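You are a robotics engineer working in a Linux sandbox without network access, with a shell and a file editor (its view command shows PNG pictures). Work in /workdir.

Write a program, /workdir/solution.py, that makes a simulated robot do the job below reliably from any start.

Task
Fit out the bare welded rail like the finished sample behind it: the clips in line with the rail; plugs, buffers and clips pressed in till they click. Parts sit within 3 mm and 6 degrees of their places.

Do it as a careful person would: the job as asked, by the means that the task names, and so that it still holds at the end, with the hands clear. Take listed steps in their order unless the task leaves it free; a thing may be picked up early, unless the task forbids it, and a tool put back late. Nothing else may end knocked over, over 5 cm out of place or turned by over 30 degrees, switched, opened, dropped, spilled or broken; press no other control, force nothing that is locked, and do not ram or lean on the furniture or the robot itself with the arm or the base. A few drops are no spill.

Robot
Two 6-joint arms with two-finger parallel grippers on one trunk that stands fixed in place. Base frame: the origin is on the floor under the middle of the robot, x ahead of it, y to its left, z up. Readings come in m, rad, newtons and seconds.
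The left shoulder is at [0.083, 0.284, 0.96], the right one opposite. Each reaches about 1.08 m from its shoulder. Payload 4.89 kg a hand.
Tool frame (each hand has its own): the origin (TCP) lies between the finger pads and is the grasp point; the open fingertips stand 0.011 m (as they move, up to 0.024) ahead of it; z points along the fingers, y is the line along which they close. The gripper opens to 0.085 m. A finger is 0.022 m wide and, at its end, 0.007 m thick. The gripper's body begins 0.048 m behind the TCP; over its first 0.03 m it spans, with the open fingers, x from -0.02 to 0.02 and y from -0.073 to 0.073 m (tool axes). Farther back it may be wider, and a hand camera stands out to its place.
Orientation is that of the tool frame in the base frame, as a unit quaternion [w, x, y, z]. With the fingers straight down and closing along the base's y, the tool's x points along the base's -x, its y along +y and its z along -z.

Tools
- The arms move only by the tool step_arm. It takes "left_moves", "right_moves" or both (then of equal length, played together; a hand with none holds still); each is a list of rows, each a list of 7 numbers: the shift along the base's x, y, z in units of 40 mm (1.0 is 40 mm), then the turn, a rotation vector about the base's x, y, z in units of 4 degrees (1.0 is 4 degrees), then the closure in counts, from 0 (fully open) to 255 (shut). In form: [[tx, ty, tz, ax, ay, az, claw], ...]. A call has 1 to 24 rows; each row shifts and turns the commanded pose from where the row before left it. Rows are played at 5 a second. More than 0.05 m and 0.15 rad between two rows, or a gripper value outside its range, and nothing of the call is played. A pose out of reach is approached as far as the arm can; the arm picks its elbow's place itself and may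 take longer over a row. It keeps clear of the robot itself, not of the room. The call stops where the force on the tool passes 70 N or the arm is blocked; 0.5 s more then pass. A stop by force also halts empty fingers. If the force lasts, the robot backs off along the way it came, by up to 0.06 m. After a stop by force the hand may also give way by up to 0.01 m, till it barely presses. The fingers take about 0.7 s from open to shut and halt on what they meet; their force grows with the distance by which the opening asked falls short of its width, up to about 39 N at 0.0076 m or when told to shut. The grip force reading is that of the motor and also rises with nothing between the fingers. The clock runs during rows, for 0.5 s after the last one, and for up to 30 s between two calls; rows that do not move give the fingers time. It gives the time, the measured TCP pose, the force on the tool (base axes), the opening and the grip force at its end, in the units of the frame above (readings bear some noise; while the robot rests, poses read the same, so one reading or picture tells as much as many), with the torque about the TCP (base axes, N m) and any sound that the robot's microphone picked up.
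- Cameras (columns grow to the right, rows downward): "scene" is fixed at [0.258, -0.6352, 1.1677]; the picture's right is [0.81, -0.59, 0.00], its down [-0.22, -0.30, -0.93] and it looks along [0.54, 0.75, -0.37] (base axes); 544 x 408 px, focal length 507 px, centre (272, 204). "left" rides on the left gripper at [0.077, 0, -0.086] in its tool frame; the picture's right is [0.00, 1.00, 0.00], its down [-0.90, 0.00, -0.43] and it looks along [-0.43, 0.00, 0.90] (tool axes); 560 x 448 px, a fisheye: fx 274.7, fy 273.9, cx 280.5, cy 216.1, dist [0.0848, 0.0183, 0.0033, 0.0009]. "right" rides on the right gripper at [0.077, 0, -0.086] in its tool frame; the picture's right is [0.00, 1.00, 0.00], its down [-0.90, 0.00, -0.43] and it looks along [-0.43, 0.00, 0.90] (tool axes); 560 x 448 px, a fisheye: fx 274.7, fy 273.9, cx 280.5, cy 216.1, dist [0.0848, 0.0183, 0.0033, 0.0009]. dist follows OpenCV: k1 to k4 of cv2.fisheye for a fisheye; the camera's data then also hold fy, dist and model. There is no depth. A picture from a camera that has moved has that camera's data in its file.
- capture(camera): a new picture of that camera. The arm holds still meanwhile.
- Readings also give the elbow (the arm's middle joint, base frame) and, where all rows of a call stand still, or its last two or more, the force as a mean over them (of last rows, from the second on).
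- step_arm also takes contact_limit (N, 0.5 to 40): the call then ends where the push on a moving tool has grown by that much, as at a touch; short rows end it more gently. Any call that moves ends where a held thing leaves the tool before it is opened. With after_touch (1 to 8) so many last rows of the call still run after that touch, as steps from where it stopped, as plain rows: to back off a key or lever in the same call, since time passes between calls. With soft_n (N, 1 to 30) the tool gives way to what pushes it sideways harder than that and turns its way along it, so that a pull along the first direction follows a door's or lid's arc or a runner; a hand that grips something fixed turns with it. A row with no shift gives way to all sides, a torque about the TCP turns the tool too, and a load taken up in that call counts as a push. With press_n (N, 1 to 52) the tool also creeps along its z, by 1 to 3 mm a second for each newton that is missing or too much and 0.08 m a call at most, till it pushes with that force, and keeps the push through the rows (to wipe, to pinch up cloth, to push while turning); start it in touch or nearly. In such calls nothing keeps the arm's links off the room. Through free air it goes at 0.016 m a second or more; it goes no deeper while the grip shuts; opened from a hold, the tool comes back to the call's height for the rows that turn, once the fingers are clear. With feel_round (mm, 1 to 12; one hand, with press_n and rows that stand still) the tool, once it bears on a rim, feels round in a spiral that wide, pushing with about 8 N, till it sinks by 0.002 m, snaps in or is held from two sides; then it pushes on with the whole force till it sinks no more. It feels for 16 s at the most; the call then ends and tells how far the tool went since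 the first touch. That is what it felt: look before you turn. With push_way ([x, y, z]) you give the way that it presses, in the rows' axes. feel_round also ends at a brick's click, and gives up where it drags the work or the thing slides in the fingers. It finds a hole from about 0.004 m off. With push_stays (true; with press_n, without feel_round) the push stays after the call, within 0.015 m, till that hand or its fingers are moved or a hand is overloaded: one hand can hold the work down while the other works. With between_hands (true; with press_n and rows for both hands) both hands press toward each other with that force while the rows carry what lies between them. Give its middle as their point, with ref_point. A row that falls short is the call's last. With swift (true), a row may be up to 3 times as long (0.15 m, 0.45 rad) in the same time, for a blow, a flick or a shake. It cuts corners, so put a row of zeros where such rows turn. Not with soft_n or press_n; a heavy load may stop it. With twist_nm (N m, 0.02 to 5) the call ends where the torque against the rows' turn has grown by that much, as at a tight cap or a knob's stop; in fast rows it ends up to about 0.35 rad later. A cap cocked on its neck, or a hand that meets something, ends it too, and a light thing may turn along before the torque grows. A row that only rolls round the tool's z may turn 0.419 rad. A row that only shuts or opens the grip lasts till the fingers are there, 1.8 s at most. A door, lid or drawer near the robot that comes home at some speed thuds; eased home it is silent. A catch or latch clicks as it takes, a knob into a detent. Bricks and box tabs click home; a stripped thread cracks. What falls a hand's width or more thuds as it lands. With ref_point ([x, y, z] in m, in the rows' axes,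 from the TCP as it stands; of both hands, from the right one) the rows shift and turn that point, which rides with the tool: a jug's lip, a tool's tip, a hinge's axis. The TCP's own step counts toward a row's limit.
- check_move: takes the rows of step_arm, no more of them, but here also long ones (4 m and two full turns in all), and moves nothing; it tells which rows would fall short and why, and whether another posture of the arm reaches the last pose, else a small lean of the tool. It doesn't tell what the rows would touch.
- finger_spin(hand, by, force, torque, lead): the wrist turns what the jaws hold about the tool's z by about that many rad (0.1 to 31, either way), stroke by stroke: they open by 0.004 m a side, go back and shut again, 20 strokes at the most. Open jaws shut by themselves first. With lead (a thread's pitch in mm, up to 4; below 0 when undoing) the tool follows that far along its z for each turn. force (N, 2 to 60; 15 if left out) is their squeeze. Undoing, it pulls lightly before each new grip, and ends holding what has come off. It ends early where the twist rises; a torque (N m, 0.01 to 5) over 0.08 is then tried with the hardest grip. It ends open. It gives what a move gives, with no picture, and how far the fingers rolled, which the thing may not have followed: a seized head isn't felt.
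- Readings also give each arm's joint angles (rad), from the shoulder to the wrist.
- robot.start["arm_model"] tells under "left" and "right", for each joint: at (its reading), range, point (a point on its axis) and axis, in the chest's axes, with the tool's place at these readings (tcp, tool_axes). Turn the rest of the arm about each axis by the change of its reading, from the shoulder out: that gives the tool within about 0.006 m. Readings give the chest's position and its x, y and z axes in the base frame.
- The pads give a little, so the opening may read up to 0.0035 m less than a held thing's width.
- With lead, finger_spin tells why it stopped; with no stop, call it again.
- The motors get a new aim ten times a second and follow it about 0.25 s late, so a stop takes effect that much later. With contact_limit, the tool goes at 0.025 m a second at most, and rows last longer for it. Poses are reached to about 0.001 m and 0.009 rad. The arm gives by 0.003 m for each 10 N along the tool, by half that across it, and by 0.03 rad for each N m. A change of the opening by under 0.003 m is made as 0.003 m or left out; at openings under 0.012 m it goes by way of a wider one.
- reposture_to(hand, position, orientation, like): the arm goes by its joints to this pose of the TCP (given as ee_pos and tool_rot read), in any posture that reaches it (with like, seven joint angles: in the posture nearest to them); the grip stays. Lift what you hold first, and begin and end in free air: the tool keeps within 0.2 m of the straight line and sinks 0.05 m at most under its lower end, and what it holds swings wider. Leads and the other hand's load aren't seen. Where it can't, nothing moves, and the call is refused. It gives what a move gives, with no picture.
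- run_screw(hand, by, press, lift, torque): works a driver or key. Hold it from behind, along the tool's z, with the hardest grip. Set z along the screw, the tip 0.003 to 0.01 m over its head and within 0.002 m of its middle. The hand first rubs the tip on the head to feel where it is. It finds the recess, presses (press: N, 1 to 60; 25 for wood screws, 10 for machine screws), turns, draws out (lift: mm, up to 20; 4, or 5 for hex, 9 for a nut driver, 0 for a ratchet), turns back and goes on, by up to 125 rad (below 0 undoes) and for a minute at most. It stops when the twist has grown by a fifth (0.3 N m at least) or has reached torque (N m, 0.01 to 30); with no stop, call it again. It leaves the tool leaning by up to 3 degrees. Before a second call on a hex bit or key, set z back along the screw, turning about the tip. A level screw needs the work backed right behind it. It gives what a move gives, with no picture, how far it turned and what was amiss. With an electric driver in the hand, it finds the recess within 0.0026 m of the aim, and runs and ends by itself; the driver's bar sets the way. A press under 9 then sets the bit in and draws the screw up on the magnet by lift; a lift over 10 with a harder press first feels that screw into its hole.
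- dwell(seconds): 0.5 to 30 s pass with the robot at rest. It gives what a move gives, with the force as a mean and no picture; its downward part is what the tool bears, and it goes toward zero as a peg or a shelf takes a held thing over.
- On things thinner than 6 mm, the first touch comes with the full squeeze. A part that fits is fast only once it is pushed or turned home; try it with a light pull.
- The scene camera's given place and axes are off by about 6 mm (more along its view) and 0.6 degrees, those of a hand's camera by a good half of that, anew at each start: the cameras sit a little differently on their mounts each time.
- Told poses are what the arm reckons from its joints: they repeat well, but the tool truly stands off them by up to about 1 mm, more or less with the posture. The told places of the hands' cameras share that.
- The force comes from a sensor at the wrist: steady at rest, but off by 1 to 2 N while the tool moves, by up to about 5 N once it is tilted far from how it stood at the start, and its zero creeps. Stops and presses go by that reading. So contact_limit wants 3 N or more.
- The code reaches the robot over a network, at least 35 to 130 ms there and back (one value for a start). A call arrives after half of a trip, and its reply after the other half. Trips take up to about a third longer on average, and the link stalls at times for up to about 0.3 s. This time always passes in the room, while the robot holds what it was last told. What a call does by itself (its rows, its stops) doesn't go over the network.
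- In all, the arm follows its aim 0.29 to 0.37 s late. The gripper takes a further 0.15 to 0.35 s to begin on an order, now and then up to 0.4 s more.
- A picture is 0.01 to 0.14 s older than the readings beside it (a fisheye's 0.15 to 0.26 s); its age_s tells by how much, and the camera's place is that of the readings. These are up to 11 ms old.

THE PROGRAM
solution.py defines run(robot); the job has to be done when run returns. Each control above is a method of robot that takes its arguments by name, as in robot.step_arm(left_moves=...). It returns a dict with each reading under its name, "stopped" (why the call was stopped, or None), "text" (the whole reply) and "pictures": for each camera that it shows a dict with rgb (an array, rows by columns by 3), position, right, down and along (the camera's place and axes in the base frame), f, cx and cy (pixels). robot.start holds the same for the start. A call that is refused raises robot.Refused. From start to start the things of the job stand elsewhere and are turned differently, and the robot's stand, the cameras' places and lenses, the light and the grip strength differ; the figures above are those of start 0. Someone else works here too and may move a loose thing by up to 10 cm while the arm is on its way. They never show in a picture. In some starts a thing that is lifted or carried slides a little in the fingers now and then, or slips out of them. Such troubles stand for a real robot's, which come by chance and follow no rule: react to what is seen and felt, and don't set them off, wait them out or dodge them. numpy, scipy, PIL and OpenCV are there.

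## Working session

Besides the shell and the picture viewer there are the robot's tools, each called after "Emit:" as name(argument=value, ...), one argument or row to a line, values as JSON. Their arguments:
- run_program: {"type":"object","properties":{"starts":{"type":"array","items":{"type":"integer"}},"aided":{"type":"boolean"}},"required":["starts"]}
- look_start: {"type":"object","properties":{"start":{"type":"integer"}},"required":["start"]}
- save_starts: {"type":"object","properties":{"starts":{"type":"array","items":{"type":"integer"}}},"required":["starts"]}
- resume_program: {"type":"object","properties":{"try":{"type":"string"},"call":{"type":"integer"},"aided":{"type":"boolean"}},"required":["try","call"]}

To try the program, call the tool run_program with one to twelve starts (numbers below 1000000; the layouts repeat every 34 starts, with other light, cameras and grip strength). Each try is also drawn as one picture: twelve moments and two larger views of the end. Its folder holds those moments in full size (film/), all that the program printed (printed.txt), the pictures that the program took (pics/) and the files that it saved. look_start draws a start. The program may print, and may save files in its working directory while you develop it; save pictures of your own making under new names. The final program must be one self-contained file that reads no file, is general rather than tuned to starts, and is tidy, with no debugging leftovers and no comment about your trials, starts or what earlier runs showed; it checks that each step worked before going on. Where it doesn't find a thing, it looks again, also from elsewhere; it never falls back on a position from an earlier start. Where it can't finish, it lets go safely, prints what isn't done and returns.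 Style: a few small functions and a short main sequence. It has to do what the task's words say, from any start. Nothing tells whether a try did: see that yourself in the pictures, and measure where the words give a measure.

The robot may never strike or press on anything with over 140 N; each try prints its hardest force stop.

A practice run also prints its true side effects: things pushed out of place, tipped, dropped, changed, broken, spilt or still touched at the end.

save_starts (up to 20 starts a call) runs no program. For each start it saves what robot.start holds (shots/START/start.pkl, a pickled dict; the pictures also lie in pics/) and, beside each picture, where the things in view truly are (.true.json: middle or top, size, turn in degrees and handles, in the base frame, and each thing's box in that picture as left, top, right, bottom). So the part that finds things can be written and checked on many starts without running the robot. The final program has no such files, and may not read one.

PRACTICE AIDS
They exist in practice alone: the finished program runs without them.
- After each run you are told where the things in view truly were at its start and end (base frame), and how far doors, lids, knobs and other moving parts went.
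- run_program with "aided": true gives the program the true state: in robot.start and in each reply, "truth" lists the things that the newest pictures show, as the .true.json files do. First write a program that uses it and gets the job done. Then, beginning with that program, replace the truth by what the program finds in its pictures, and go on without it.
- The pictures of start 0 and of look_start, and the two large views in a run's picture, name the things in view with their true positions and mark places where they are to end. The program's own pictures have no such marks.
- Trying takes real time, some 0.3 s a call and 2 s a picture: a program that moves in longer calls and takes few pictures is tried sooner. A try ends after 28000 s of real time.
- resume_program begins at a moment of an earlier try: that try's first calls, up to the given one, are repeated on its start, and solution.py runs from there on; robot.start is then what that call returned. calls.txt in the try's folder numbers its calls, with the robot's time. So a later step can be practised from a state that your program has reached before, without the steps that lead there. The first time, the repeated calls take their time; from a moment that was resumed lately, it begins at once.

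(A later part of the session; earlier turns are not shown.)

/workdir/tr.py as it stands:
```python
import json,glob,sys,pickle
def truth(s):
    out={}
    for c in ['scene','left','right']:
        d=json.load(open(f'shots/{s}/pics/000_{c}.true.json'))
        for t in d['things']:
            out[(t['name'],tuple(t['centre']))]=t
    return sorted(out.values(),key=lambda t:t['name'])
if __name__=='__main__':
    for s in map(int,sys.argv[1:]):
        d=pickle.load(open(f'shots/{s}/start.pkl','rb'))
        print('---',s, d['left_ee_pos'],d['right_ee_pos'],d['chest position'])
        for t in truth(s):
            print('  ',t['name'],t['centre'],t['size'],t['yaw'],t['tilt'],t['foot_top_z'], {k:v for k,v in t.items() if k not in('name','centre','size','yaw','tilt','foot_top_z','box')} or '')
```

```bash
cd /workdir; python3 tr.py $(seq 10 33) | awk '{ $1=$1; print }' | sed 's/\[0.0[0-9]*, 0.0[0-9]*, 0.0[0-9]*\]//' | cut -c1-90
```

```text
--- 10 [0.5276, 0.1889, 1.0242] [0.6922, -0.388, 1.0375] [-0.0002, -0.0, 0.96]
bush block [0.7, -0.15, 0.761]  -90.0 0 [0.74, 0.782]
cable clip [0.802, 0.134, 0.749]  21.0 90 [0.74, 0.758]
cable clip [0.714, 0.009, 0.749]  95.0 90 [0.74, 0.758]
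clip block [0.7, 0.15, 0.749] [0.194, 0.044, 0.018] -90.0 0 [0.74, 0.758]
collar bush [0.748, -0.081, 0.763]  174.0 0 [0.74, 0.786]
collar bush [0.66, -0.38, 0.763]  103.0 0 [0.74, 0.786]
rubber buffer [0.649, 0.145, 0.751]  -23.0 90 [0.74, 0.762]
rubber buffer [0.7, -0.035, 0.751]  -8.0 90 [0.74, 0.762]
tube plug [0.727, -0.321, 0.751]  68.0 0 [0.74, 0.763]
tube plug [0.684, -0.25, 0.751]  -60.0 0 [0.74, 0.763]
welded rail [0.868, -0.113, 0.79] [0.4, 0.06, 0.1] 77.0 0 [0.74, 0.84]
--- 11 [0.6106, 0.2566, 1.089] [0.6608, -0.2521, 1.0689] [-0.0001, -0.0, 0.9598]
bush block [0.7, -0.1, 0.761]  -90.0 0 [0.74, 0.782]
cable clip [0.678, 0.159, 0.763]  -86.0 0 [0.748, 0.778]
cable clip [0.759, 0.164, 0.749]  109.0 90 [0.74, 0.758]
clip block [0.676, 0.184, 0.749] [0.194, 0.044, 0.018] -86.0 0 [0.74, 0.758]
collar bush [0.938, 0.108, 0.763]  27.0 0 [0.74, 0.786]
collar bush [0.769, -0.13, 0.763]  -132.0 0 [0.74, 0.786]
rubber buffer [0.775, 0.221, 0.751]  -5.0 90 [0.74, 0.762]
rubber buffer [0.783, -0.026, 0.751]  159.0 90 [0.74, 0.762]
tube plug [0.766, -0.228, 0.751]  73.0 0 [0.74, 0.763]
tube plug [0.747, -0.413, 0.751]  90.0 0 [0.74, 0.763]
welded rail [0.852, 0.011, 0.79] [0.4, 0.06, 0.1] -91.0 0 [0.74, 0.84]
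--- 12 [0.6081, 0.233, 1.0387] [0.6279, -0.2241, 1.0883] [0.0001, -0.0, 0.9601]
bush block [0.7, -0.05, 0.761]  -90.0 0 [0.74, 0.782]
cable clip [0.7, 0.225, 0.763]  -90.0 0 [0.748, 0.778]
cable clip [0.701, 0.047, 0.749]  -37.0 90 [0.74, 0.758]
clip block [0.7, 0.25, 0.749] [0.194, 0.044, 0.018] -90.0 0 [0.74, 0.758]
collar bush [0.753, -0.216, 0.763]  -16.0 0 [0.74, 0.786]
collar bush [0.76, 0.04, 0.763]  -93.0 0 [0.74, 0.786]
rubber buffer [0.649, 0.245, 0.751]  -65.0 90 [0.74, 0.762]
rubber buffer [0.763, 0.337, 0.751]  98.0 90 [0.74, 0.762]
tube plug [0.687, -0.305, 0.751]  -92.0 0 [0.74, 0.763]
tube plug [0.758, -0.148, 0.751]  88.0 0 [0.74, 0.763]
welded rail [0.896, 0.035, 0.79] [0.4, 0.06, 0.1] -77.0 0 [0.74, 0.84]
--- 13 [0.5872, 0.257, 0.9977] [0.5022, -0.2496, 1.0888] [0.0001, 0.0001, 0.96]
cable clip [0.828, 0.133, 0.763]  -83.0 0 [0.748, 0.778]
cable clip [0.834, 0.084, 0.763]  -83.0 0 [0.748, 0.778]
clip block [0.825, 0.158, 0.749] [0.194, 0.044, 0.018] -83.0 0 [0.74, 0.758]
collar bush [0.758, -0.062, 0.763]  -122.0 0 [0.74, 0.786]
collar bush [0.738, 0.108, 0.763]  60.0 0 [0.74, 0.786]
rubber buffer [0.735, 0.255, 0.751]  -51.0 90 [0.74, 0.762]
rubber buffer [0.958, 0.364, 0.751]  -94.0 90 [0.74, 0.762]
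tube plug [0.826, -0.029, 0.751]  -121.0 0 [0.74, 0.763]
tube plug [0.869, -0.441, 0.751]  -32.0 0 [0.74, 0.763]
welded rail [0.999, -0.056, 0.79] [0.4, 0.06, 0.1] -88.0 0 [0.74, 0.84]
--- 14 [0.5467, 0.1205, 1.0463] [0.5841, -0.3535, 1.0543] [-0.0001, 0.0002, 0.9599]
bush block [0.75, -0.15, 0.761]  -90.0 0 [0.74, 0.782]
cable clip [0.755, 0.1, 0.763]  -91.0 0 [0.748, 0.778]
cable clip [0.858, -0.112, 0.749]  59.0 90 [0.74, 0.758]
clip block [0.755, 0.125, 0.749] [0.194, 0.044, 0.018] -91.0 0 [0.74, 0.758]
collar bush [0.857, -0.008, 0.763]  129.0 0 [0.74, 0.786]
collar bush [0.824, -0.293, 0.763]  -135.0 0 [0.74, 0.786]
rubber buffer [0.786, 0.283, 0.751]  11.0 90 [0.74, 0.762]
rubber buffer [0.788, 0.032, 0.754]  18.0 121 [0.735, 0.773]
tube plug [0.839, -0.182, 0.751]  -134.0 0 [0.74, 0.763]
tube plug [0.77, -0.416, 0.751]  65.0 0 [0.74, 0.763]
welded rail [0.939, -0.022, 0.79] [0.4, 0.06, 0.1] -95.0 0 [0.74, 0.84]
--- 15 [0.5252, 0.2906, 1.0427] [0.6694, -0.2949, 1.0462] [0.0, -0.0, 0.9599]
bush block [0.7, -0.05, 0.761]  -90.0 0 [0.74, 0.782]
cable clip [0.701, 0.226, 0.763]  -109.0 0 [0.748, 0.778]
cable clip [0.705, 0.036, 0.749]  -177.0 90 [0.74, 0.758]
clip block [0.709, 0.249, 0.749] [0.194, 0.044, 0.018] -109.0 0 [0.74, 0.758]
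collar bush [0.717, -0.142, 0.763]  -115.0 0 [0.74, 0.786]
collar bush [0.934, 0.119, 0.763]  -159.0 0 [0.74, 0.786]
rubber buffer [0.751, 0.05, 0.751]  64.0 90 [0.74, 0.762]
rubber buffer [0.85, 0.324, 0.751]  -118.0 90 [0.74, 0.762]
tube plug [0.638, -0.223, 0.751]  -41.0 0 [0.74, 0.763]
tube plug [0.766, -0.244, 0.751]  172.0 0 [0.74, 0.763]
welded rail [0.83, 0.073, 0.79] [0.4, 0.06, 0.1] -88.0 0 [0.74, 0.84]
--- 16 [0.5287, 0.1859, 1.0449] [0.5133, -0.2254, 1.0351] [0.0001, -0.0001, 0.9599]
bush block [0.7, -0.1, 0.761]  -90.0 0 [0.74, 0.782]
cable clip [0.654, 0.116, 0.763]  -76.0 0 [0.748, 0.778]
cable clip [0.666, 0.068, 0.763]  -76.0 0 [0.748, 0.778]
clip block [0.648, 0.141, 0.749] [0.194, 0.044, 0.018] -76.0 0 [0.74, 0.758]
collar bush [0.689, -0.286, 0.763]  17.0 0 [0.74, 0.786]
collar bush [0.631, -0.231, 0.763]  177.0 0 [0.74, 0.786]
rubber buffer [0.755, 0.342, 0.751]  23.0 90 [0.74, 0.762]
rubber buffer [0.803, 0.359, 0.751]  165.0 90 [0.74, 0.762]
tube plug [0.76, -0.347, 0.751]  20.0 0 [0.74, 0.763]
tube plug [0.786, -0.233, 0.751]  -50.0 0 [0.74, 0.763]
welded rail [0.881, 0.057, 0.79] [0.4, 0.06, 0.1] 77.0 0 [0.74, 0.84]
--- 17 [0.6818, 0.3098, 1.0076] [0.6676, -0.2221, 1.0158] [-0.0, -0.0, 0.9599]
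bush block [0.85, -0.15, 0.761]  -90.0 0 [0.74, 0.782]
cable clip [0.889, 0.172, 0.763]  -79.0 0 [0.748, 0.778]
cable clip [0.899, 0.123, 0.763]  -79.0 0 [0.748, 0.778]
clip block [0.884, 0.196, 0.749] [0.194, 0.044, 0.018] -79.0 0 [0.74, 0.758]
collar bush [0.807, 0.126, 0.763]  162.0 0 [0.74, 0.786]
collar bush [0.878, -0.314, 0.763]  -173.0 0 [0.74, 0.786]
rubber buffer [0.788, 0.242, 0.751]  114.0 90 [0.74, 0.762]
rubber buffer [0.889, 0.049, 0.751]  -76.0 90 [0.74, 0.762]
tube plug [0.851, -0.017, 0.751]  -161.0 0 [0.74, 0.763]
tube plug [0.908, -0.235, 0.751]  91.0 0 [0.74, 0.763]
welded rail [1.051, 0.066, 0.79] [0.4, 0.06, 0.1] -113.0 0 [0.74, 0.84]
--- 18 [0.7142, 0.3748, 1.0197] [0.573, -0.2101, 1.1051] [0.0, -0.0001, 0.96]
bush block [0.7, 0.0, 0.761]  -90.0 0 [0.74, 0.782]
cable clip [0.707, 0.267, 0.763]  -80.0 0 [0.748, 0.778]
cable clip [0.716, 0.218, 0.763]  -80.0 0 [0.748, 0.778]
clip block [0.702, 0.291, 0.749] [0.194, 0.044, 0.018] -80.0 0 [0.74, 0.758]
collar bush [0.781, 0.078, 0.763]  -146.0 0 [0.74, 0.786]
collar bush [0.904, -0.214, 0.763]  117.0 0 [0.74, 0.786]
rubber buffer [0.679, 0.108, 0.751]  -45.0 90 [0.74, 0.762]
rubber buffer [0.729, 0.133, 0.751]  -128.0 90 [0.74, 0.762]
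tube plug [0.738, -0.193, 0.751]  55.0 0 [0.74, 0.763]
tube plug [0.744, -0.128, 0.751]  0.0 0 [0.74, 0.763]
welded rail [0.896, 0.161, 0.79] [0.4, 0.06, 0.1] 104.0 0 [0.74, 0.84]
--- 19 [0.5479, 0.3067, 1.051] [0.5844, -0.1975, 1.0528] [-0.0001, 0.0001, 0.9601]
bush block [0.75, -0.05, 0.761]  -90.0 0 [0.74, 0.782]
cable clip [0.764, 0.219, 0.763]  -74.0 0 [0.748, 0.778]
cable clip [0.778, 0.171, 0.763]  -74.0 0 [0.748, 0.778]
clip block [0.757, 0.243, 0.749] [0.194, 0.044, 0.018] -74.0 0 [0.74, 0.758]
collar bush [0.684, 0.031, 0.763]  114.0 0 [0.74, 0.786]
collar bush [0.676, -0.098, 0.763]  72.0 0 [0.74, 0.786]
rubber buffer [0.844, 0.035, 0.751]  -27.0 90 [0.74, 0.762]
rubber buffer [0.781, 0.052, 0.751]  -4.0 90 [0.74, 0.762]
tube plug [0.772, -0.237, 0.751]  98.0 0 [0.74, 0.763]
tube plug [0.855, -0.165, 0.751]  -159.0 0 [0.74, 0.763]
welded rail [0.931, 0.096, 0.79] [0.4, 0.06, 0.1] -95.0 0 [0.74, 0.84]
--- 20 [0.5175, 0.215, 1.0957] [0.5151, -0.2205, 1.0772] [0.0001, 0.0001, 0.9602]
bush block [0.7, -0.15, 0.761]  -90.0 0 [0.74, 0.782]
cable clip [0.734, 0.194, 0.763]  -106.0 0 [0.748, 0.778]
cable clip [0.663, 0.025, 0.749]  29.0 90 [0.74, 0.758]
clip block [0.741, 0.219, 0.749] [0.194, 0.044, 0.018] -106.0 0 [0.74, 0.758]
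collar bush [0.695, 0.08, 0.763]  33.0 0 [0.74, 0.786]
collar bush [0.639, -0.238, 0.763]  99.0 0 [0.74, 0.786]
rubber buffer [0.631, 0.213, 0.751]  32.0 90 [0.74, 0.762]
rubber buffer [0.767, -0.025, 0.751]  159.0 90 [0.74, 0.762]
tube plug [0.628, -0.369, 0.751]  -90.0 0 [0.74, 0.763]
tube plug [0.691, -0.051, 0.751]  157.0 0 [0.74, 0.763]
welded rail [0.856, -0.048, 0.79] [0.4, 0.06, 0.1] 90.0 0 [0.74, 0.84]
--- 21 [0.5723, 0.2757, 1.0002] [0.5059, -0.2418, 1.0913] [0.0001, -0.0, 0.9601]
bush block [0.7, -0.1, 0.761]  -90.0 0 [0.74, 0.782]
cable clip [0.741, 0.048, 0.763]  -100.0 0 [0.748, 0.778]
cable clip [0.732, -0.001, 0.763]  -100.0 0 [0.748, 0.778]
clip block [0.745, 0.072, 0.749] [0.194, 0.044, 0.018] -100.0 0 [0.74, 0.758]
collar bush [0.793, -0.28, 0.763]  169.0 0 [0.74, 0.786]
collar bush [0.671, -0.219, 0.763]  -23.0 0 [0.74, 0.786]
rubber buffer [0.698, 0.293, 0.751]  -89.0 90 [0.74, 0.762]
rubber buffer [0.625, 0.243, 0.751]  -178.0 90 [0.74, 0.762]
tube plug [0.629, -0.101, 0.751]  -169.0 0 [0.74, 0.763]
tube plug [0.953, -0.183, 0.751]  173.0 0 [0.74, 0.763]
welded rail [0.89, 0.096, 0.79] [0.4, 0.06, 0.1] 75.0 0 [0.74, 0.84]
--- 22 [0.6238, 0.3666, 1.045] [0.5399, -0.1506, 1.0833] [0.0002, 0.0, 0.9601]
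bush block [0.75, -0.05, 0.761]  -90.0 0 [0.74, 0.782]
cable clip [0.75, 0.225, 0.763]  -90.0 0 [0.748, 0.778]
cable clip [0.75, 0.175, 0.763]  -90.0 0 [0.748, 0.778]
clip block [0.75, 0.25, 0.749] [0.194, 0.044, 0.018] -90.0 0 [0.74, 0.758]
collar bush [1.024, 0.006, 0.763]  -62.0 0 [0.74, 0.786]
collar bush [0.676, -0.064, 0.763]  31.0 0 [0.74, 0.786]
rubber buffer [0.749, 0.415, 0.751]  67.0 90 [0.74, 0.762]
rubber buffer [0.913, 0.362, 0.751]  175.0 90 [0.74, 0.762]
tube plug [0.713, -0.178, 0.751]  161.0 0 [0.74, 0.763]
tube plug [0.755, -0.336, 0.751]  177.0 0 [0.74, 0.763]
welded rail [0.855, 0.061, 0.79] [0.4, 0.06, 0.1] 96.0 0 [0.74, 0.84]
--- 23 [0.5281, 0.1877, 1.0386] [0.678, -0.2934, 1.049] [-0.0001, 0.0, 0.9601]
bush block [0.7, -0.05, 0.761]  -90.0 0 [0.74, 0.782]
cable clip [0.737, 0.263, 0.763]  -66.0 0 [0.748, 0.778]
cable clip [0.777, 0.098, 0.749]  -77.0 90 [0.74, 0.758]
clip block [0.727, 0.286, 0.749] [0.194, 0.044, 0.018] -66.0 0 [0.74, 0.758]
collar bush [0.654, 0.073, 0.763]  -105.0 0 [0.74, 0.786]
collar bush [0.76, -0.111, 0.763]  91.0 0 [0.74, 0.786]
rubber buffer [0.727, 0.066, 0.751]  54.0 90 [0.74, 0.762]
rubber buffer [0.665, 0.155, 0.751]  14.0 90 [0.74, 0.762]
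tube plug [0.625, -0.024, 0.751]  -2.0 0 [0.74, 0.763]
tube plug [0.725, -0.211, 0.751]  -132.0 0 [0.74, 0.763]
welded rail [0.899, 0.038, 0.79] [0.4, 0.06, 0.1] -79.0 0 [0.74, 0.84]
--- 24 [0.655, 0.2055, 1.0022] [0.6764, -0.4237, 1.0045] [-0.0001, 0.0, 0.9601]
bush block [0.7, -0.15, 0.761]  -90.0 0 [0.74, 0.782]
cable clip [0.7, 0.125, 0.763]  -90.0 0 [0.748, 0.778]
cable clip [0.758, -0.1, 0.749]  173.0 90 [0.74, 0.758]
clip block [0.7, 0.15, 0.749] [0.194, 0.044, 0.018] -90.0 0 [0.74, 0.758]
collar bush [0.638, -0.014, 0.763]  43.0 0 [0.74, 0.786]
collar bush [0.62, -0.148, 0.763]  95.0 0 [0.74, 0.786]
rubber buffer [0.8, 0.248, 0.751]  151.0 90 [0.74, 0.762]
rubber buffer [0.78, 0.179, 0.751]  -82.0 90 [0.74, 0.762]
tube plug [0.741, 0.013, 0.751]  -101.0 0 [0.74, 0.763]
tube plug [0.743, -0.298, 0.751]  -15.0 0 [0.74, 0.763]
welded rail [0.862, -0.033, 0.79] [0.4, 0.06, 0.1] -84.0 0 [0.74, 0.84]
--- 25 [0.5412, 0.1471, 1.0106] [0.6726, -0.4407, 1.0629] [0.0, -0.0001, 0.9599]
bush block [0.7, -0.15, 0.761]  -90.0 0 [0.74, 0.782]
cable clip [0.675, 0.131, 0.763]  -89.0 0 [0.748, 0.778]
cable clip [0.653, 0.008, 0.749]  24.0 90 [0.74, 0.758]
clip block [0.675, 0.156, 0.749] [0.194, 0.044, 0.018] -89.0 0 [0.74, 0.758]
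collar bush [0.924, -0.024, 0.763]  99.0 0 [0.74, 0.786]
collar bush [0.721, -0.447, 0.763]  14.0 0 [0.74, 0.786]
rubber buffer [0.757, 0.011, 0.751]  59.0 90 [0.74, 0.762]
rubber buffer [0.946, 0.03, 0.751]  166.0 90 [0.74, 0.762]
tube plug [0.629, -0.056, 0.751]  130.0 0 [0.74, 0.763]
tube plug [0.761, -0.356, 0.751]  -29.0 0 [0.74, 0.763]
welded rail [0.822, -0.056, 0.79] [0.4, 0.06, 0.1] -89.0 0 [0.74, 0.84]
--- 26 [0.5909, 0.3587, 1.0044] [0.5156, -0.2207, 1.0775] [0.0, 0.0001, 0.96]
cable clip [0.761, 0.29, 0.763]  -90.0 0 [0.748, 0.778]
cable clip [0.711, 0.132, 0.749]  -133.0 90 [0.74, 0.758]
clip block [0.761, 0.315, 0.749] [0.194, 0.044, 0.018] -90.0 0 [0.74, 0.758]
collar bush [0.801, -0.048, 0.763]  -121.0 0 [0.74, 0.786]
collar bush [0.849, -0.194, 0.763]  -168.0 0 [0.74, 0.786]
rubber buffer [0.702, 0.356, 0.751]  -51.0 90 [0.74, 0.762]
rubber buffer [0.846, 0.266, 0.751]  -87.0 90 [0.74, 0.762]
tube plug [0.828, 0.071, 0.751]  -158.0 0 [0.74, 0.763]
tube plug [0.752, -0.13, 0.751]  -40.0 0 [0.74, 0.763]
welded rail [0.943, 0.122, 0.79] [0.4, 0.06, 0.1] -97.0 0 [0.74, 0.84]
--- 27 [0.543, 0.2516, 1.026] [0.6146, -0.2222, 1.0664] [-0.0002, -0.0001, 0.9601]
bush block [0.75, -0.05, 0.761]  -90.0 0 [0.74, 0.782]
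cable clip [0.738, 0.249, 0.763]  -89.0 0 [0.748, 0.778]
cable clip [0.738, 0.199, 0.763]  -89.0 0 [0.748, 0.778]
clip block [0.737, 0.274, 0.749] [0.194, 0.044, 0.018] -89.0 0 [0.74, 0.758]
collar bush [0.664, -0.021, 0.763]  88.0 0 [0.74, 0.786]
collar bush [0.706, -0.236, 0.763]  -94.0 0 [0.74, 0.786]
rubber buffer [0.702, 0.327, 0.751]  -169.0 90 [0.738, 0.764]
rubber buffer [0.794, 0.198, 0.751]  -111.0 90 [0.74, 0.762]
tube plug [0.771, 0.083, 0.751]  123.0 0 [0.74, 0.763]
tube plug [0.749, -0.167, 0.751]  136.0 0 [0.74, 0.763]
welded rail [0.904, 0.081, 0.79] [0.4, 0.06, 0.1] -95.0 0 [0.74, 0.84]
--- 28 [0.5133, 0.226, 1.0172] [0.5768, -0.2312, 1.1011] [0.0, -0.0001, 0.96]
bush block [0.7, -0.15, 0.761]  -90.0 0 [0.74, 0.782]
cable clip [0.703, 0.127, 0.763]  -84.0 0 [0.748, 0.778]
cable clip [0.704, 0.026, 0.749]  61.0 90 [0.74, 0.758]
clip block [0.701, 0.152, 0.749] [0.194, 0.044, 0.018] -84.0 0 [0.74, 0.758]
collar bush [0.742, -0.377, 0.763]  -79.0 0 [0.74, 0.786]
collar bush [0.688, -0.026, 0.763]  161.0 0 [0.74, 0.786]
rubber buffer [0.607, 0.167, 0.751]  -46.0 90 [0.74, 0.762]
rubber buffer [0.727, 0.359, 0.751]  177.0 90 [0.74, 0.762]
tube plug [0.619, -0.032, 0.751]  -162.0 0 [0.74, 0.763]
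tube plug [0.769, -0.27, 0.751]  -152.0 0 [0.74, 0.763]
welded rail [0.88, -0.019, 0.79] [0.4, 0.06, 0.1] -62.0 0 [0.74, 0.84]
--- 29 [0.5397, 0.1514, 1.0463] [0.5476, -0.2595, 1.0034] [0.0001, -0.0, 0.9599]
bush block [0.7, -0.15, 0.761]  -90.0 0 [0.74, 0.782]
cable clip [0.777, 0.192, 0.763]  -88.0 0 [0.748, 0.778]
cable clip [0.705, 0.052, 0.749]  87.0 90 [0.74, 0.758]
clip block [0.776, 0.217, 0.749] [0.194, 0.044, 0.018] -88.0 0 [0.74, 0.758]
collar bush [0.643, -0.347, 0.763]  157.0 0 [0.74, 0.786]
collar bush [0.774, -0.104, 0.763]  15.0 0 [0.74, 0.786]
rubber buffer [0.761, -0.009, 0.751]  -150.0 90 [0.74, 0.762]
rubber buffer [0.622, 0.188, 0.751]  -178.0 90 [0.74, 0.762]
tube plug [0.661, -0.032, 0.751]  165.0 0 [0.74, 0.763]
tube plug [0.826, -0.363, 0.751]  -77.0 0 [0.74, 0.763]
welded rail [0.882, -0.109, 0.79] [0.4, 0.06, 0.1] -103.0 0 [0.74, 0.84]
--- 30 [0.5957, 0.3889, 1.0594] [0.545, -0.1327, 1.0835] [0.0001, 0.0, 0.96]
bush block [0.75, 0.0, 0.761]  -90.0 0 [0.74, 0.782]
cable clip [0.715, 0.285, 0.763]  -74.0 0 [0.748, 0.778]
cable clip [0.827, 0.183, 0.749]  31.0 90 [0.74, 0.758]
clip block [0.708, 0.309, 0.749] [0.194, 0.044, 0.018] -74.0 0 [0.74, 0.758]
collar bush [0.797, 0.277, 0.763]  -105.0 0 [0.74, 0.786]
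collar bush [0.821, 0.015, 0.763]  73.0 0 [0.74, 0.786]
rubber buffer [0.716, 0.08, 0.751]  8.0 90 [0.74, 0.762]
rubber buffer [0.825, 0.132, 0.751]  -38.0 90 [0.74, 0.762]
tube plug [0.664, -0.193, 0.751]  -67.0 0 [0.74, 0.763]
tube plug [0.832, 0.069, 0.751]  -81.0 0 [0.74, 0.763]
welded rail [0.94, 0.131, 0.79] [0.4, 0.06, 0.1] -98.0 0 [0.74, 0.84]
--- 31 [0.6478, 0.201, 1.0706] [0.6627, -0.3195, 1.0165] [0.0001, 0.0001, 0.96]
bush block [0.7, -0.1, 0.761]  -90.0 0 [0.74, 0.782]
cable clip [0.827, 0.168, 0.749]  -21.0 90 [0.74, 0.758]
cable clip [0.811, 0.102, 0.749]  115.0 90 [0.74, 0.758]
clip block [0.7, 0.2, 0.749] [0.194, 0.044, 0.018] -90.0 0 [0.74, 0.758]
collar bush [0.658, -0.212, 0.763]  143.0 0 [0.74, 0.786]
collar bush [0.881, -0.175, 0.763]  138.0 0 [0.74, 0.786]
rubber buffer [0.607, 0.257, 0.751]  -50.0 90 [0.74, 0.762]
rubber buffer [0.901, 0.139, 0.751]  21.0 90 [0.74, 0.762]
tube plug [0.865, -0.088, 0.751]  -171.0 0 [0.74, 0.763]
tube plug [0.693, -0.311, 0.751]  -5.0 0 [0.74, 0.763]
welded rail [0.824, 0.006, 0.79] [0.4, 0.06, 0.1] 177.0 0 [0.74, 0.84]
--- 32 [0.6687, 0.2739, 1.0697] [0.5384, -0.1553, 1.0213] [0.0001, -0.0001, 0.9602]
bush block [0.75, 0.0, 0.761]  -90.0 0 [0.74, 0.782]
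cable clip [0.717, 0.275, 0.763]  -71.0 0 [0.748, 0.778]
cable clip [0.762, 0.165, 0.749]  -144.0 90 [0.74, 0.758]
clip block [0.709, 0.299, 0.749] [0.194, 0.044, 0.018] -71.0 0 [0.74, 0.758]
collar bush [0.827, 0.14, 0.763]  36.0 0 [0.74, 0.786]
collar bush [0.761, -0.175, 0.763]  172.0 0 [0.74, 0.786]
rubber buffer [0.835, 0.245, 0.751]  141.0 90 [0.74, 0.762]
rubber buffer [0.673, 0.132, 0.751]  54.0 90 [0.74, 0.762]
tube plug [0.867, -0.233, 0.751]  144.0 0 [0.74, 0.763]
tube plug [0.706, -0.105, 0.751]  -124.0 0 [0.74, 0.763]
welded rail [0.915, 0.055, 0.79] [0.4, 0.06, 0.1] -88.0 0 [0.74, 0.84]
--- 33 [0.5643, 0.2177, 1.0356] [0.5916, -0.3708, 1.0829] [0.0001, 0.0001, 0.9599]
bush block [0.75, -0.2, 0.761]  -90.0 0 [0.74, 0.782]
cable clip [0.723, 0.058, 0.763]  -99.0 0 [0.748, 0.778]
cable clip [0.804, 0.028, 0.749]  127.0 90 [0.74, 0.758]
clip block [0.727, 0.082, 0.749] [0.194, 0.044, 0.018] -99.0 0 [0.74, 0.758]
collar bush [0.678, -0.418, 0.763]  33.0 0 [0.74, 0.786]
collar bush [0.823, -0.088, 0.763]  92.0 0 [0.74, 0.786]
rubber buffer [0.82, 0.091, 0.751]  89.0 90 [0.74, 0.762]
rubber buffer [0.849, 0.202, 0.751]  -77.0 90 [0.74, 0.762]
tube plug [0.811, -0.433, 0.751]  127.0 0 [0.74, 0.763]
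tube plug [0.747, -0.353, 0.751]  -107.0 0 [0.74, 0.763]
welded rail [0.908, -0.047, 0.79] [0.4, 0.06, 0.1] -91.0 0 [0.74, 0.84]
```

```bash
cd /workdir; python3 - <<'E'
import cv2, numpy as np
for k in range(4):
    ss=[s for s in range(k*9,k*9+9) if s<34]
    ims=[cv2.imread(f'shots/{s}/pics/000_scene.png') for s in ss]
    for s,i in zip(ss,ims): cv2.putText(i,str(s),(5,25),0,0.8,(0,255,255),2)
    while len(ims)<9: ims.append(np.zeros_like(ims[0]))
    cv2.imwrite(f'v/scenes{k}.png',np.vstack([np.hstack(ims[i*3:i*3+3]) for i in range(3)]))
i=cv2.imread('runs/002_start5/pics/000_scene.png')
cv2.imwrite('v/a.png',cv2.resize(i,None,fx=2.5,fy=2.5,interpolation=cv2.INTER_CUBIC))
E
```

```text
(no output)
```

View /workdir/v/a.png

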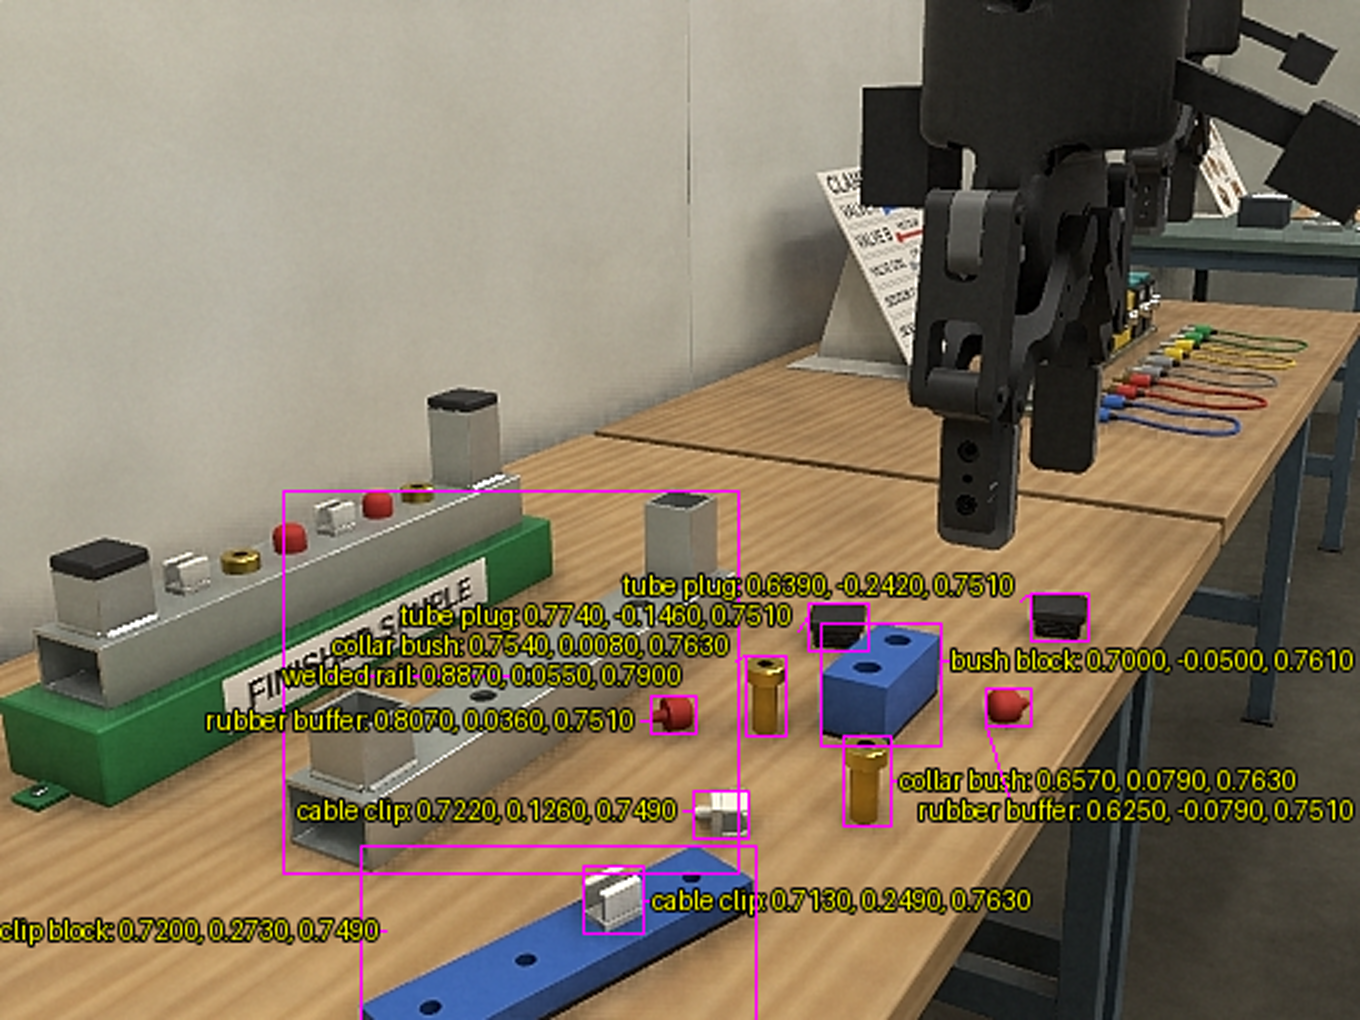

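View /workdir/v/scenes3.png

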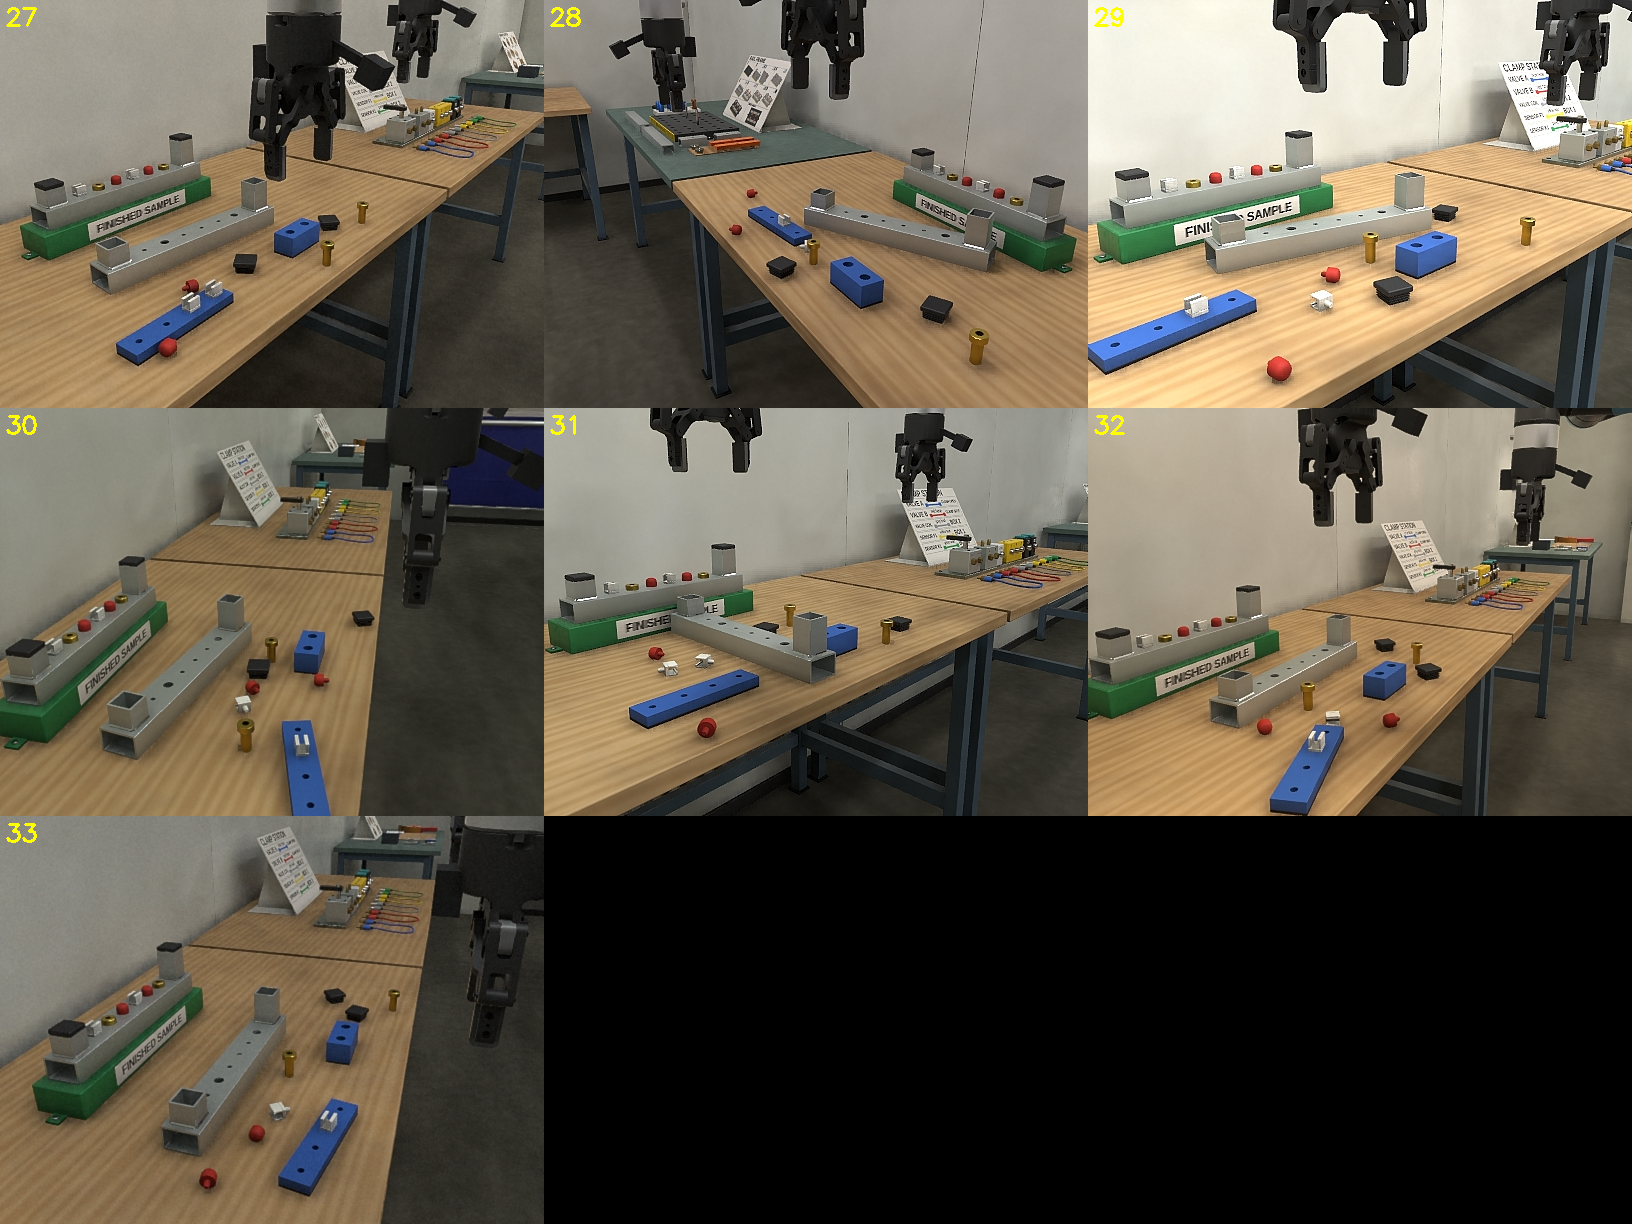

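```bash
cd /workdir; mkdir -p dev; cat > dev/kin.py <<'E'
import pickle, time
import numpy as np, cv2
from scipy.spatial.transform import Rotation as Rot
UP=np.array([0,0,1.])
def unit(v):
    v=np.asarray(v,float); return v/np.linalg.norm(v)
def quat2R(q): return Rot.from_quat([q[1],q[2],q[3],q[0]]).as_matrix()
def R2quat(R):
    q=Rot.from_matrix(R).as_quat(); return [float(q[3]),float(q[0]),float(q[1]),float(q[2])]
def rv(v): return Rot.from_rotvec(v).as_matrix()
def hd(a): return np.array([np.cos(a),np.sin(a),0.])
def tool(az,tilt):
    """az: heading away from camera side; tilt>0: fingers lean toward the heading (camera low)"""
    h=hd(az); z=h*np.sin(tilt)-UP*np.cos(tilt); y=np.cross(UP,h)
    return np.column_stack([np.cross(y,z),y,z])
SG={'left':1,'right':-1}
L1,L2,OFF,D5,D6=0.425,0.392,0.134,0.1,0.2421
def ik(hand,p,R):
    s=SG[hand]; w=p-D6*R[:,2]-np.array([0.06,0.42*s,0.96])
    d=np.hypot(w[0],w[1]); a=np.arctan2(w[1],w[0])+s*np.arcsin(OFF/d)
    er=hd(a); el=np.cross(UP,er); u=unit(np.cross(R[:,2],el))
    phi=np.arctan2(u[2],u@er); r=w@er-D5*np.cos(phi); h=w[2]-D5*np.sin(phi)
    c=(r*r+h*h-L1*L1-L2*L2)/(2*L1*L2)
    if abs(c)>1: return None
    q4=np.arccos(c); q2=np.arctan2(r,h)-np.arctan2(L2*np.sin(q4),L1+L2*c)
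    q6=np.pi/2+s*np.arcsin(R[:,2]@el)
    q7=-s*np.arctan2(np.cross(-u,R[:,0])@R[:,2],-u@R[:,0])
    return np.array([-s*a,q2,0,q4,q2+q4+phi,q6,q7])
def fk(hand,q):
    s=SG[hand]; er=hd(-s*q[0]); el=np.cross(UP,er)
    b=np.array([0.06,0.42*s,0.96])
    e=b+L1*(er*np.sin(q[1])+UP*np.cos(q[1])); w1=e+L2*(er*np.sin(q[1]+q[3])+UP*np.cos(q[1]+q[3]))
    phi=q[4]-q[1]-q[3]; u=er*np.cos(phi)+UP*np.sin(phi); dl=s*(q[5]-np.pi/2)
    z=np.cross(el,u)*np.cos(dl)+el*np.sin(dl)
    x=rv(-s*q[6]*z)@(-u)
    return w1-s*OFF*el+D5*u+D6*z, np.column_stack([x,np.cross(z,x),z])
class Bot:
    def __init__(s,robot):
        s.r=robot; s.last=robot.start; s.claw={'left':0,'right':0}; s.log=[]; s.n=0
        for h in s.claw:
            w=robot.start[h+'_grip_width']
            if w<0.08: s.claw[h]=255
    def pose(s,h): return np.array(s.last[h+'_ee_pos']),quat2R(s.last[h+'_tool_rot'])
    def q(s,h): return np.array(s.last[h+'_joint angles'])
    def call(s,name,**k):
        s.last=getattr(s.r,name)(**k); return s.last
    def follow(s,h,poses,**k):
        p,R=s.pose(h); rows=[]
        for p2,R2 in poses:
            rows.append([*((p2-p)/0.04),*np.degrees(Rot.from_matrix(R2@R.T).as_rotvec())/4,s.claw[h]]); p,R=p2,R2
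        for i in range(0,len(rows),24):
            s.call('step_arm',**{h+'_moves':[[float(x) for x in r] for r in rows[i:i+24]]},**k)
            if s.last['stopped']: print('STOPPED',s.last['stopped']); break
        return s.last
    def line(s,h,p2,R2=None,step=0.04,**k):
        p,R=s.pose(h); R2=R if R2 is None else R2; p2=np.array(p2,float)
        w=Rot.from_matrix(R2@R.T).as_rotvec()
        n=int(max(np.linalg.norm(p2-p)/step,np.linalg.norm(w)/0.13))+1
        return s.follow(h,[(p+(p2-p)*i/n,rv(w*i/n)@R) for i in range(1,n+1)],**k)
    def go(s,h,p2,R2):
        p2=np.array(p2,float); q2=ik(h,p2,R2); assert q2 is not None,('unreachable',p2)
        assert abs(q2[6])<3.04,('q7',q2)
        p,R=s.pose(h); q=ik(h,p,R)
        for n in range(1,99):
            ps=[fk(h,q+(q2-q)*i/n) for i in range(n+1)]
            if all(np.linalg.norm(a[0]-b[0])<0.045 and Rot.from_matrix(a[1]@b[1].T).magnitude()<0.14 for a,b in zip(ps,ps[1:])): break
        return s.follow(h,ps[1:])
    def grip(s,h,c,n=1):
        s.claw[h]=c; return s.call('step_arm',**{h+'_moves':[[0,0,0,0,0,0,c]]*n})
    def shot(s,cam,tag=''):
        r=s.call('capture',camera=cam)
        s.log.append(dict(cam=cam,tag=tag,pic=r['pictures'][cam],read={k:v for k,v in r.items() if k not in('pictures',)}))
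        return r['pictures'][cam]
    def save(s): pickle.dump(s.log,open('log.pkl','wb'))
    def say(s,h,tag=''):
        r=s.last; print(tag,'t',r['time'],'p',r[h+'_ee_pos'],'f',r[h+'_force'],'w',r[h+'_grip_width'],r[h+'_grip_force'],'stop',r['stopped'])
def things(r,name): return [t for t in r['truth'] if t['name']==name]
E
python3 - <<'E'
import sys; sys.path.insert(0,'/workdir/dev')
from kin import *
for s in (0,5,9):
    d=pickle.load(open(f'/workdir/shots/{s}/start.pkl','rb'))
    for h in SG:
        q=ik(h,np.array(d[h+'_ee_pos']),quat2R(d[h+'_tool_rot'])); print(q.round(3),d['arm_model'][h]['at'], fk(h,q)[0])
        R=tool(0.7,0.6); q=ik(h,np.array([.8,0,.8]),R); print(np.abs(fk(h,q)[1]-R).max(),fk(h,q)[0])
E
cat > dev/e1.py <<'E'
def run(robot):
    b=Bot(robot)
    print(robot.start.keys()); print(robot.start['truth'])
    h='left'
    r=b.go(h,[0.72,0.15,0.90],tool(0,0)); print(r['text']); print(r.keys(), r.get('pictures',{}).keys())
    r=b.call('capture',camera='left'); print(r['text']); print(r.keys())
    b.shot(h,'over')
    # lying clip
    for az,t in [(0,0),(-1.0,0),(1.2,0)]:
        b.go(h,[0.722,0.126,0.82],tool(az,t)); b.line(h,[0.722,0.126,0.80]); b.say(h); b.shot(h,'clip')
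        b.line(h,[0.722,0.126,0.83])
    for az,t in [(0,0),(1.3,0)]:
        b.go(h,[0.713,0.249,0.83],tool(az,t)); b.line(h,[0.713,0.249,0.805]); b.say(h); b.shot(h,'clipup')
        b.line(h,[0.713,0.249,0.83])
    b.go(h,[0.8,0.05,0.87],tool(0,0))
    for az,t in [(0,0),(-0.65,0)]:
        b.go(h,[0.807,0.036,0.83],tool(az,t)); b.line(h,[0.807,0.036,0.81]); b.say(h); b.shot(h,'buffer')
        b.line(h,[0.807,0.036,0.87])
    b.go(h,[0.86,0.12,0.88],tool(0,0)); b.shot(h,'rail')
    b.go(h,[0.86,0.12,0.95],tool(0,0)); b.shot(h,'rail')
    b.go(h,[0.89,0.1,0.95],tool(0,0.4)); b.shot(h,'rail')
    b.go(h,[0.89,0.1,0.84],tool(0,0.4)); b.shot(h,'rail'); b.shot('scene')
    b.go(h,[0.89,0.1,0.95],tool(0,0.4))
    b.go(h,[0.98,0.1,0.92],tool(0,0.6)); b.shot(h,'sample')
    b.go(h,[0.62,0.12,1.0],tool(0,0))
    h='right'
    b.go(h,[0.774,-0.146,0.86],tool(0,0));b.line(h,[0.774,-0.146,0.81]); b.shot(h,'plug')
    b.line(h,[0.774,-0.146,0.9])
    b.go(h,[0.88,-0.115,0.9],tool(0,0.2)); b.shot(h,'tall')
    # look at the left gripper from the side
    b.go(h,[0.62,-0.15,1.0],tool(0,0))
    b.go(h,[0.60,-0.14,1.10],tool(1.5,1.1)); b.shot(h,'gripper'); b.shot('scene')
    b.go('left',[0.62,0.12,1.0],tool(-np.pi/2,0)); b.shot(h,'gripper')
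    for c in (60,120,180,255):
        b.grip('left',c); b.say('left',c); b.shot(h,'gripper'); b.shot('left','fingers')
    b.save()
E
cat dev/kin.py dev/e1.py > solution.py
```

```text
[-0.167  0.199  0.     1.462  1.661  1.571 -0.169] [-0.16755, 0.19862, 0.0, 1.46154, 1.65963, 1.57027, -0.16965] [0.6486 0.3831 1.0994]
1.1102230246251565e-16 [8.00000000e-01 8.32667268e-17 8.00000000e-01]
[0.144 0.124 0.    1.587 1.713 1.573 0.144] [0.14382, 0.12392, 0.0, 1.58703, 1.71234, 1.57254, 0.14347] [ 0.5763 -0.2104  1.0851]
1.1102230246251565e-16 [8.00000000e-01 2.77555756e-17 8.00000000e-01]
[-0.019 -0.037  0.     1.941  1.903  1.571 -0.021] [-0.01955, -0.0377, 0.0, 1.94116, 1.90328, 1.57132, -0.02007] [0.5171 0.2946 1.0147]
1.1102230246251565e-16 [8.00000000e-01 8.32667268e-17 8.00000000e-01]
[-1.000e-03  1.400e-01  0.000e+00  1.680e+00  1.820e+00  1.571e+00
 -1.000e-03] [-0.00052, 0.14067, 0.0, 1.67918, 1.81951, 1.57097, -0.00017] [ 0.5993 -0.2866  1.0421]
1.1102230246251565e-16 [8.00000000e-01 2.77555756e-17 8.00000000e-01]
[0.059 0.309 0.    1.395 1.704 1.571 0.059] [0.05812, 0.30875, 0.0, 1.39591, 1.70501, 1.57062, 0.0576] [0.6688 0.2501 1.0706]
1.1102230246251565e-16 [8.00000000e-01 8.32667268e-17 8.00000000e-01]
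[-0.031  0.039  0.     1.619  1.658  1.571 -0.029] [-0.03054, 0.03927, 0.0, 1.61932, 1.65911, 1.57027, -0.02985] [ 0.571  -0.3019  1.1085]
1.1102230246251565e-16 [8.00000000e-01 2.77555756e-17 8.00000000e-01]
```

Emit:
run_program(
  starts=[5],
  aided=true,
)

```text
start 5: the program crashed; ended at 3 s after 3 calls; force stops 0; side effects: none; picture: runs/004_start5/film.png
truly, at the start (base frame, m): welded rail middle [0.887, 0.055, 0.79], turned -90.0 degrees; collar bush middle [0.657, 0.079, 0.763], turned 123.0 degrees; collar bush middle [0.754, 0.008, 0.763], turned -89.0 degrees; tube plug middle [0.639, -0.242, 0.751], turned 14.0 degrees; rubber buffer middle [0.807, 0.036, 0.751], turned -128.0 degrees; cable clip middle [0.713, 0.249, 0.763], turned -108.0 degrees; tube plug middle [0.774, -0.146, 0.751], turned -69.0 degrees; rubber buffer middle [0.625, -0.079, 0.751], turned 46.0 degrees; cable clip middle [0.722, 0.126, 0.749], turned -59.0 degrees; clip block middle [0.72, 0.273, 0.749], turned -108.0 degrees; bush block middle [0.7, -0.05, 0.761], turned -90.0 degrees
truly, at the end (base frame, m): welded rail middle [0.887, 0.055, 0.79], turned -90.0 degrees; collar bush middle [0.657, 0.079, 0.763], turned 123.0 degrees; collar bush middle [0.754, 0.008, 0.763], turned -89.0 degrees; tube plug middle [0.639, -0.242, 0.751], turned 14.0 degrees; rubber buffer middle [0.807, 0.036, 0.751], turned -128.0 degrees; cable clip middle [0.713, 0.249, 0.763], turned -108.0 degrees; tube plug middle [0.774, -0.146, 0.751], turned -69.0 degrees; rubber buffer middle [0.625, -0.079, 0.751], turned 46.0 degrees; cable clip middle [0.722, 0.126, 0.749], turned -59.0 degrees; clip block middle [0.72, 0.273, 0.749], turned -108.0 degrees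; bush block middle [0.7, -0.05, 0.761], turned -90.0 degrees
 0.027], 'yaw': 46.0, 'tilt': 90, 'foot_top_z': [0.74, 0.762]}, {'name': 'cable clip', 'centre': [0.722, 0.126, 0.749], 'size': [0.022, 0.018, 0.03], 'yaw': -59.0, 'tilt': 90, 'foot_top_z': [0.74, 0.758]}, {'name': 'clip block', 'centre': [0.72, 0.273, 0.749], 'size': [0.194, 0.044, 0.018], 'yaw': -108.0, 'tilt': 0, 'foot_top_z': [0.74, 0.758]}, {'name': 'bush block', 'centre': [0.7, -0.05, 0.761], 'size': [0.094, 0.044, 0.042], 'yaw': -90.0, 'tilt': 0, 'foot_top_z': [0.74, 0.782]}]
time: 2.3
left_ee_pos: [0.7203, 0.1499, 0.8998]
left_tool_rot: [-0.001, 0.001, 1.0, 0.001]
left_force: [0.0, 0.1, 0.3]
left_ft_torque: [-0.02, -0.01, 0.03]
left_grip_width: 0.0853
left_grip_force: 0.1
left_joint angles: [0.199, 0.614, 0.0, 1.391, 2.004, 1.573, 0.197]
left_elbow: [0.2989, 0.365, 1.3071]
right_ee_pos: [0.5996, -0.2873, 1.042]
right_tool_rot: [0.0, 0.001, 1.0, 0.0]
right_force: [-0.1, 0.0, 0.4]
right_ft_torque: [-0.01, -0.02, -0.01]
right_grip_width: 0.0853
right_grip_force: 0.1
right_joint angles: [-0.002, 0.14, 0.0, 1.681, 1.82, 1.571, 0.0]
right_elbow: [0.1191, -0.413, 1.3811]
left joints allow a turn about the tool's z of: [3.142, -2.793]
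chest position: [0.0001, -0.0001, 0.9601]
chest axes: [[1.0, -0.0002, -0.0001], [0.0002, 1.0, 0.0], [0.0001, 0.0, 1.0]]
dict_keys(['stopped', 'text', 'time', 'left_ee_pos', 'left_tool_rot', 'left_force', 'left_ft_torque', 'left_grip_width', 'left_grip_force', 'left_joint angles', 'left_elbow', 'right_ee_pos', 'right_tool_rot', 'right_force', 'right_ft_torque', 'right_grip_width', 'right_grip_force', 'right_joint angles', 'right_elbow', "left joints allow a turn about the tool's z of", 'chest position', 'chest axes', 'truth', 'pictures']) dict_keys([])
taken
dict_keys(['stopped', 'text', 'taken', 'truth', 'pictures'])
Traceback (most recent call last):
  File "solution.py", line 87, in run
    b.go(h,[0.722,0.126,0.82],tool(az,t)); b.line(h,[0.722,0.126,0.80]); b.say(h); b.shot(h,'clip')
    ~~~~^^^^^^^^^^^^^^^^^^^^^^^^^^^^^^^^^
  File "solution.py", line 63, in go
    p,R=s.pose(h); q=ik(h,p,R)
        ~~~~~~^^^
  File "solution.py", line 43, in pose
    def pose(s,h): return np.array(s.last[h+'_ee_pos']),quat2R(s.last[h+'_tool_rot'])
                                   ~~~~~~^^^^^^^^^^^^^
KeyError: 'left_ee_pos'
```

```bash
cd /workdir; python3 - <<'E'
s=open('dev/kin.py').read()
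s=s.replace("r=s.call('capture',camera=cam)","r=s.r.capture(camera=cam)")
s=s.replace("read={k:v for k,v in r.items() if k not in('pictures',)}))","truth=r.get('truth'),read={k:v for k,v in s.last.items() if k not in('pictures',)}))")
open('dev/kin.py','w').write(s)
s=open('dev/e1.py').read()
s=s.replace("    print(robot.start.keys()); print(robot.start['truth'])\n","").replace("    r=b.call('capture',camera='left'); print(r['text']); print(r.keys())\n","").replace("; print(r['text']); print(r.keys(), r.get('pictures',{}).keys())","")
open('dev/e1.py','w').write(s)
E
cat dev/kin.py dev/e1.py > solution.py
```

```text
(no output)
```

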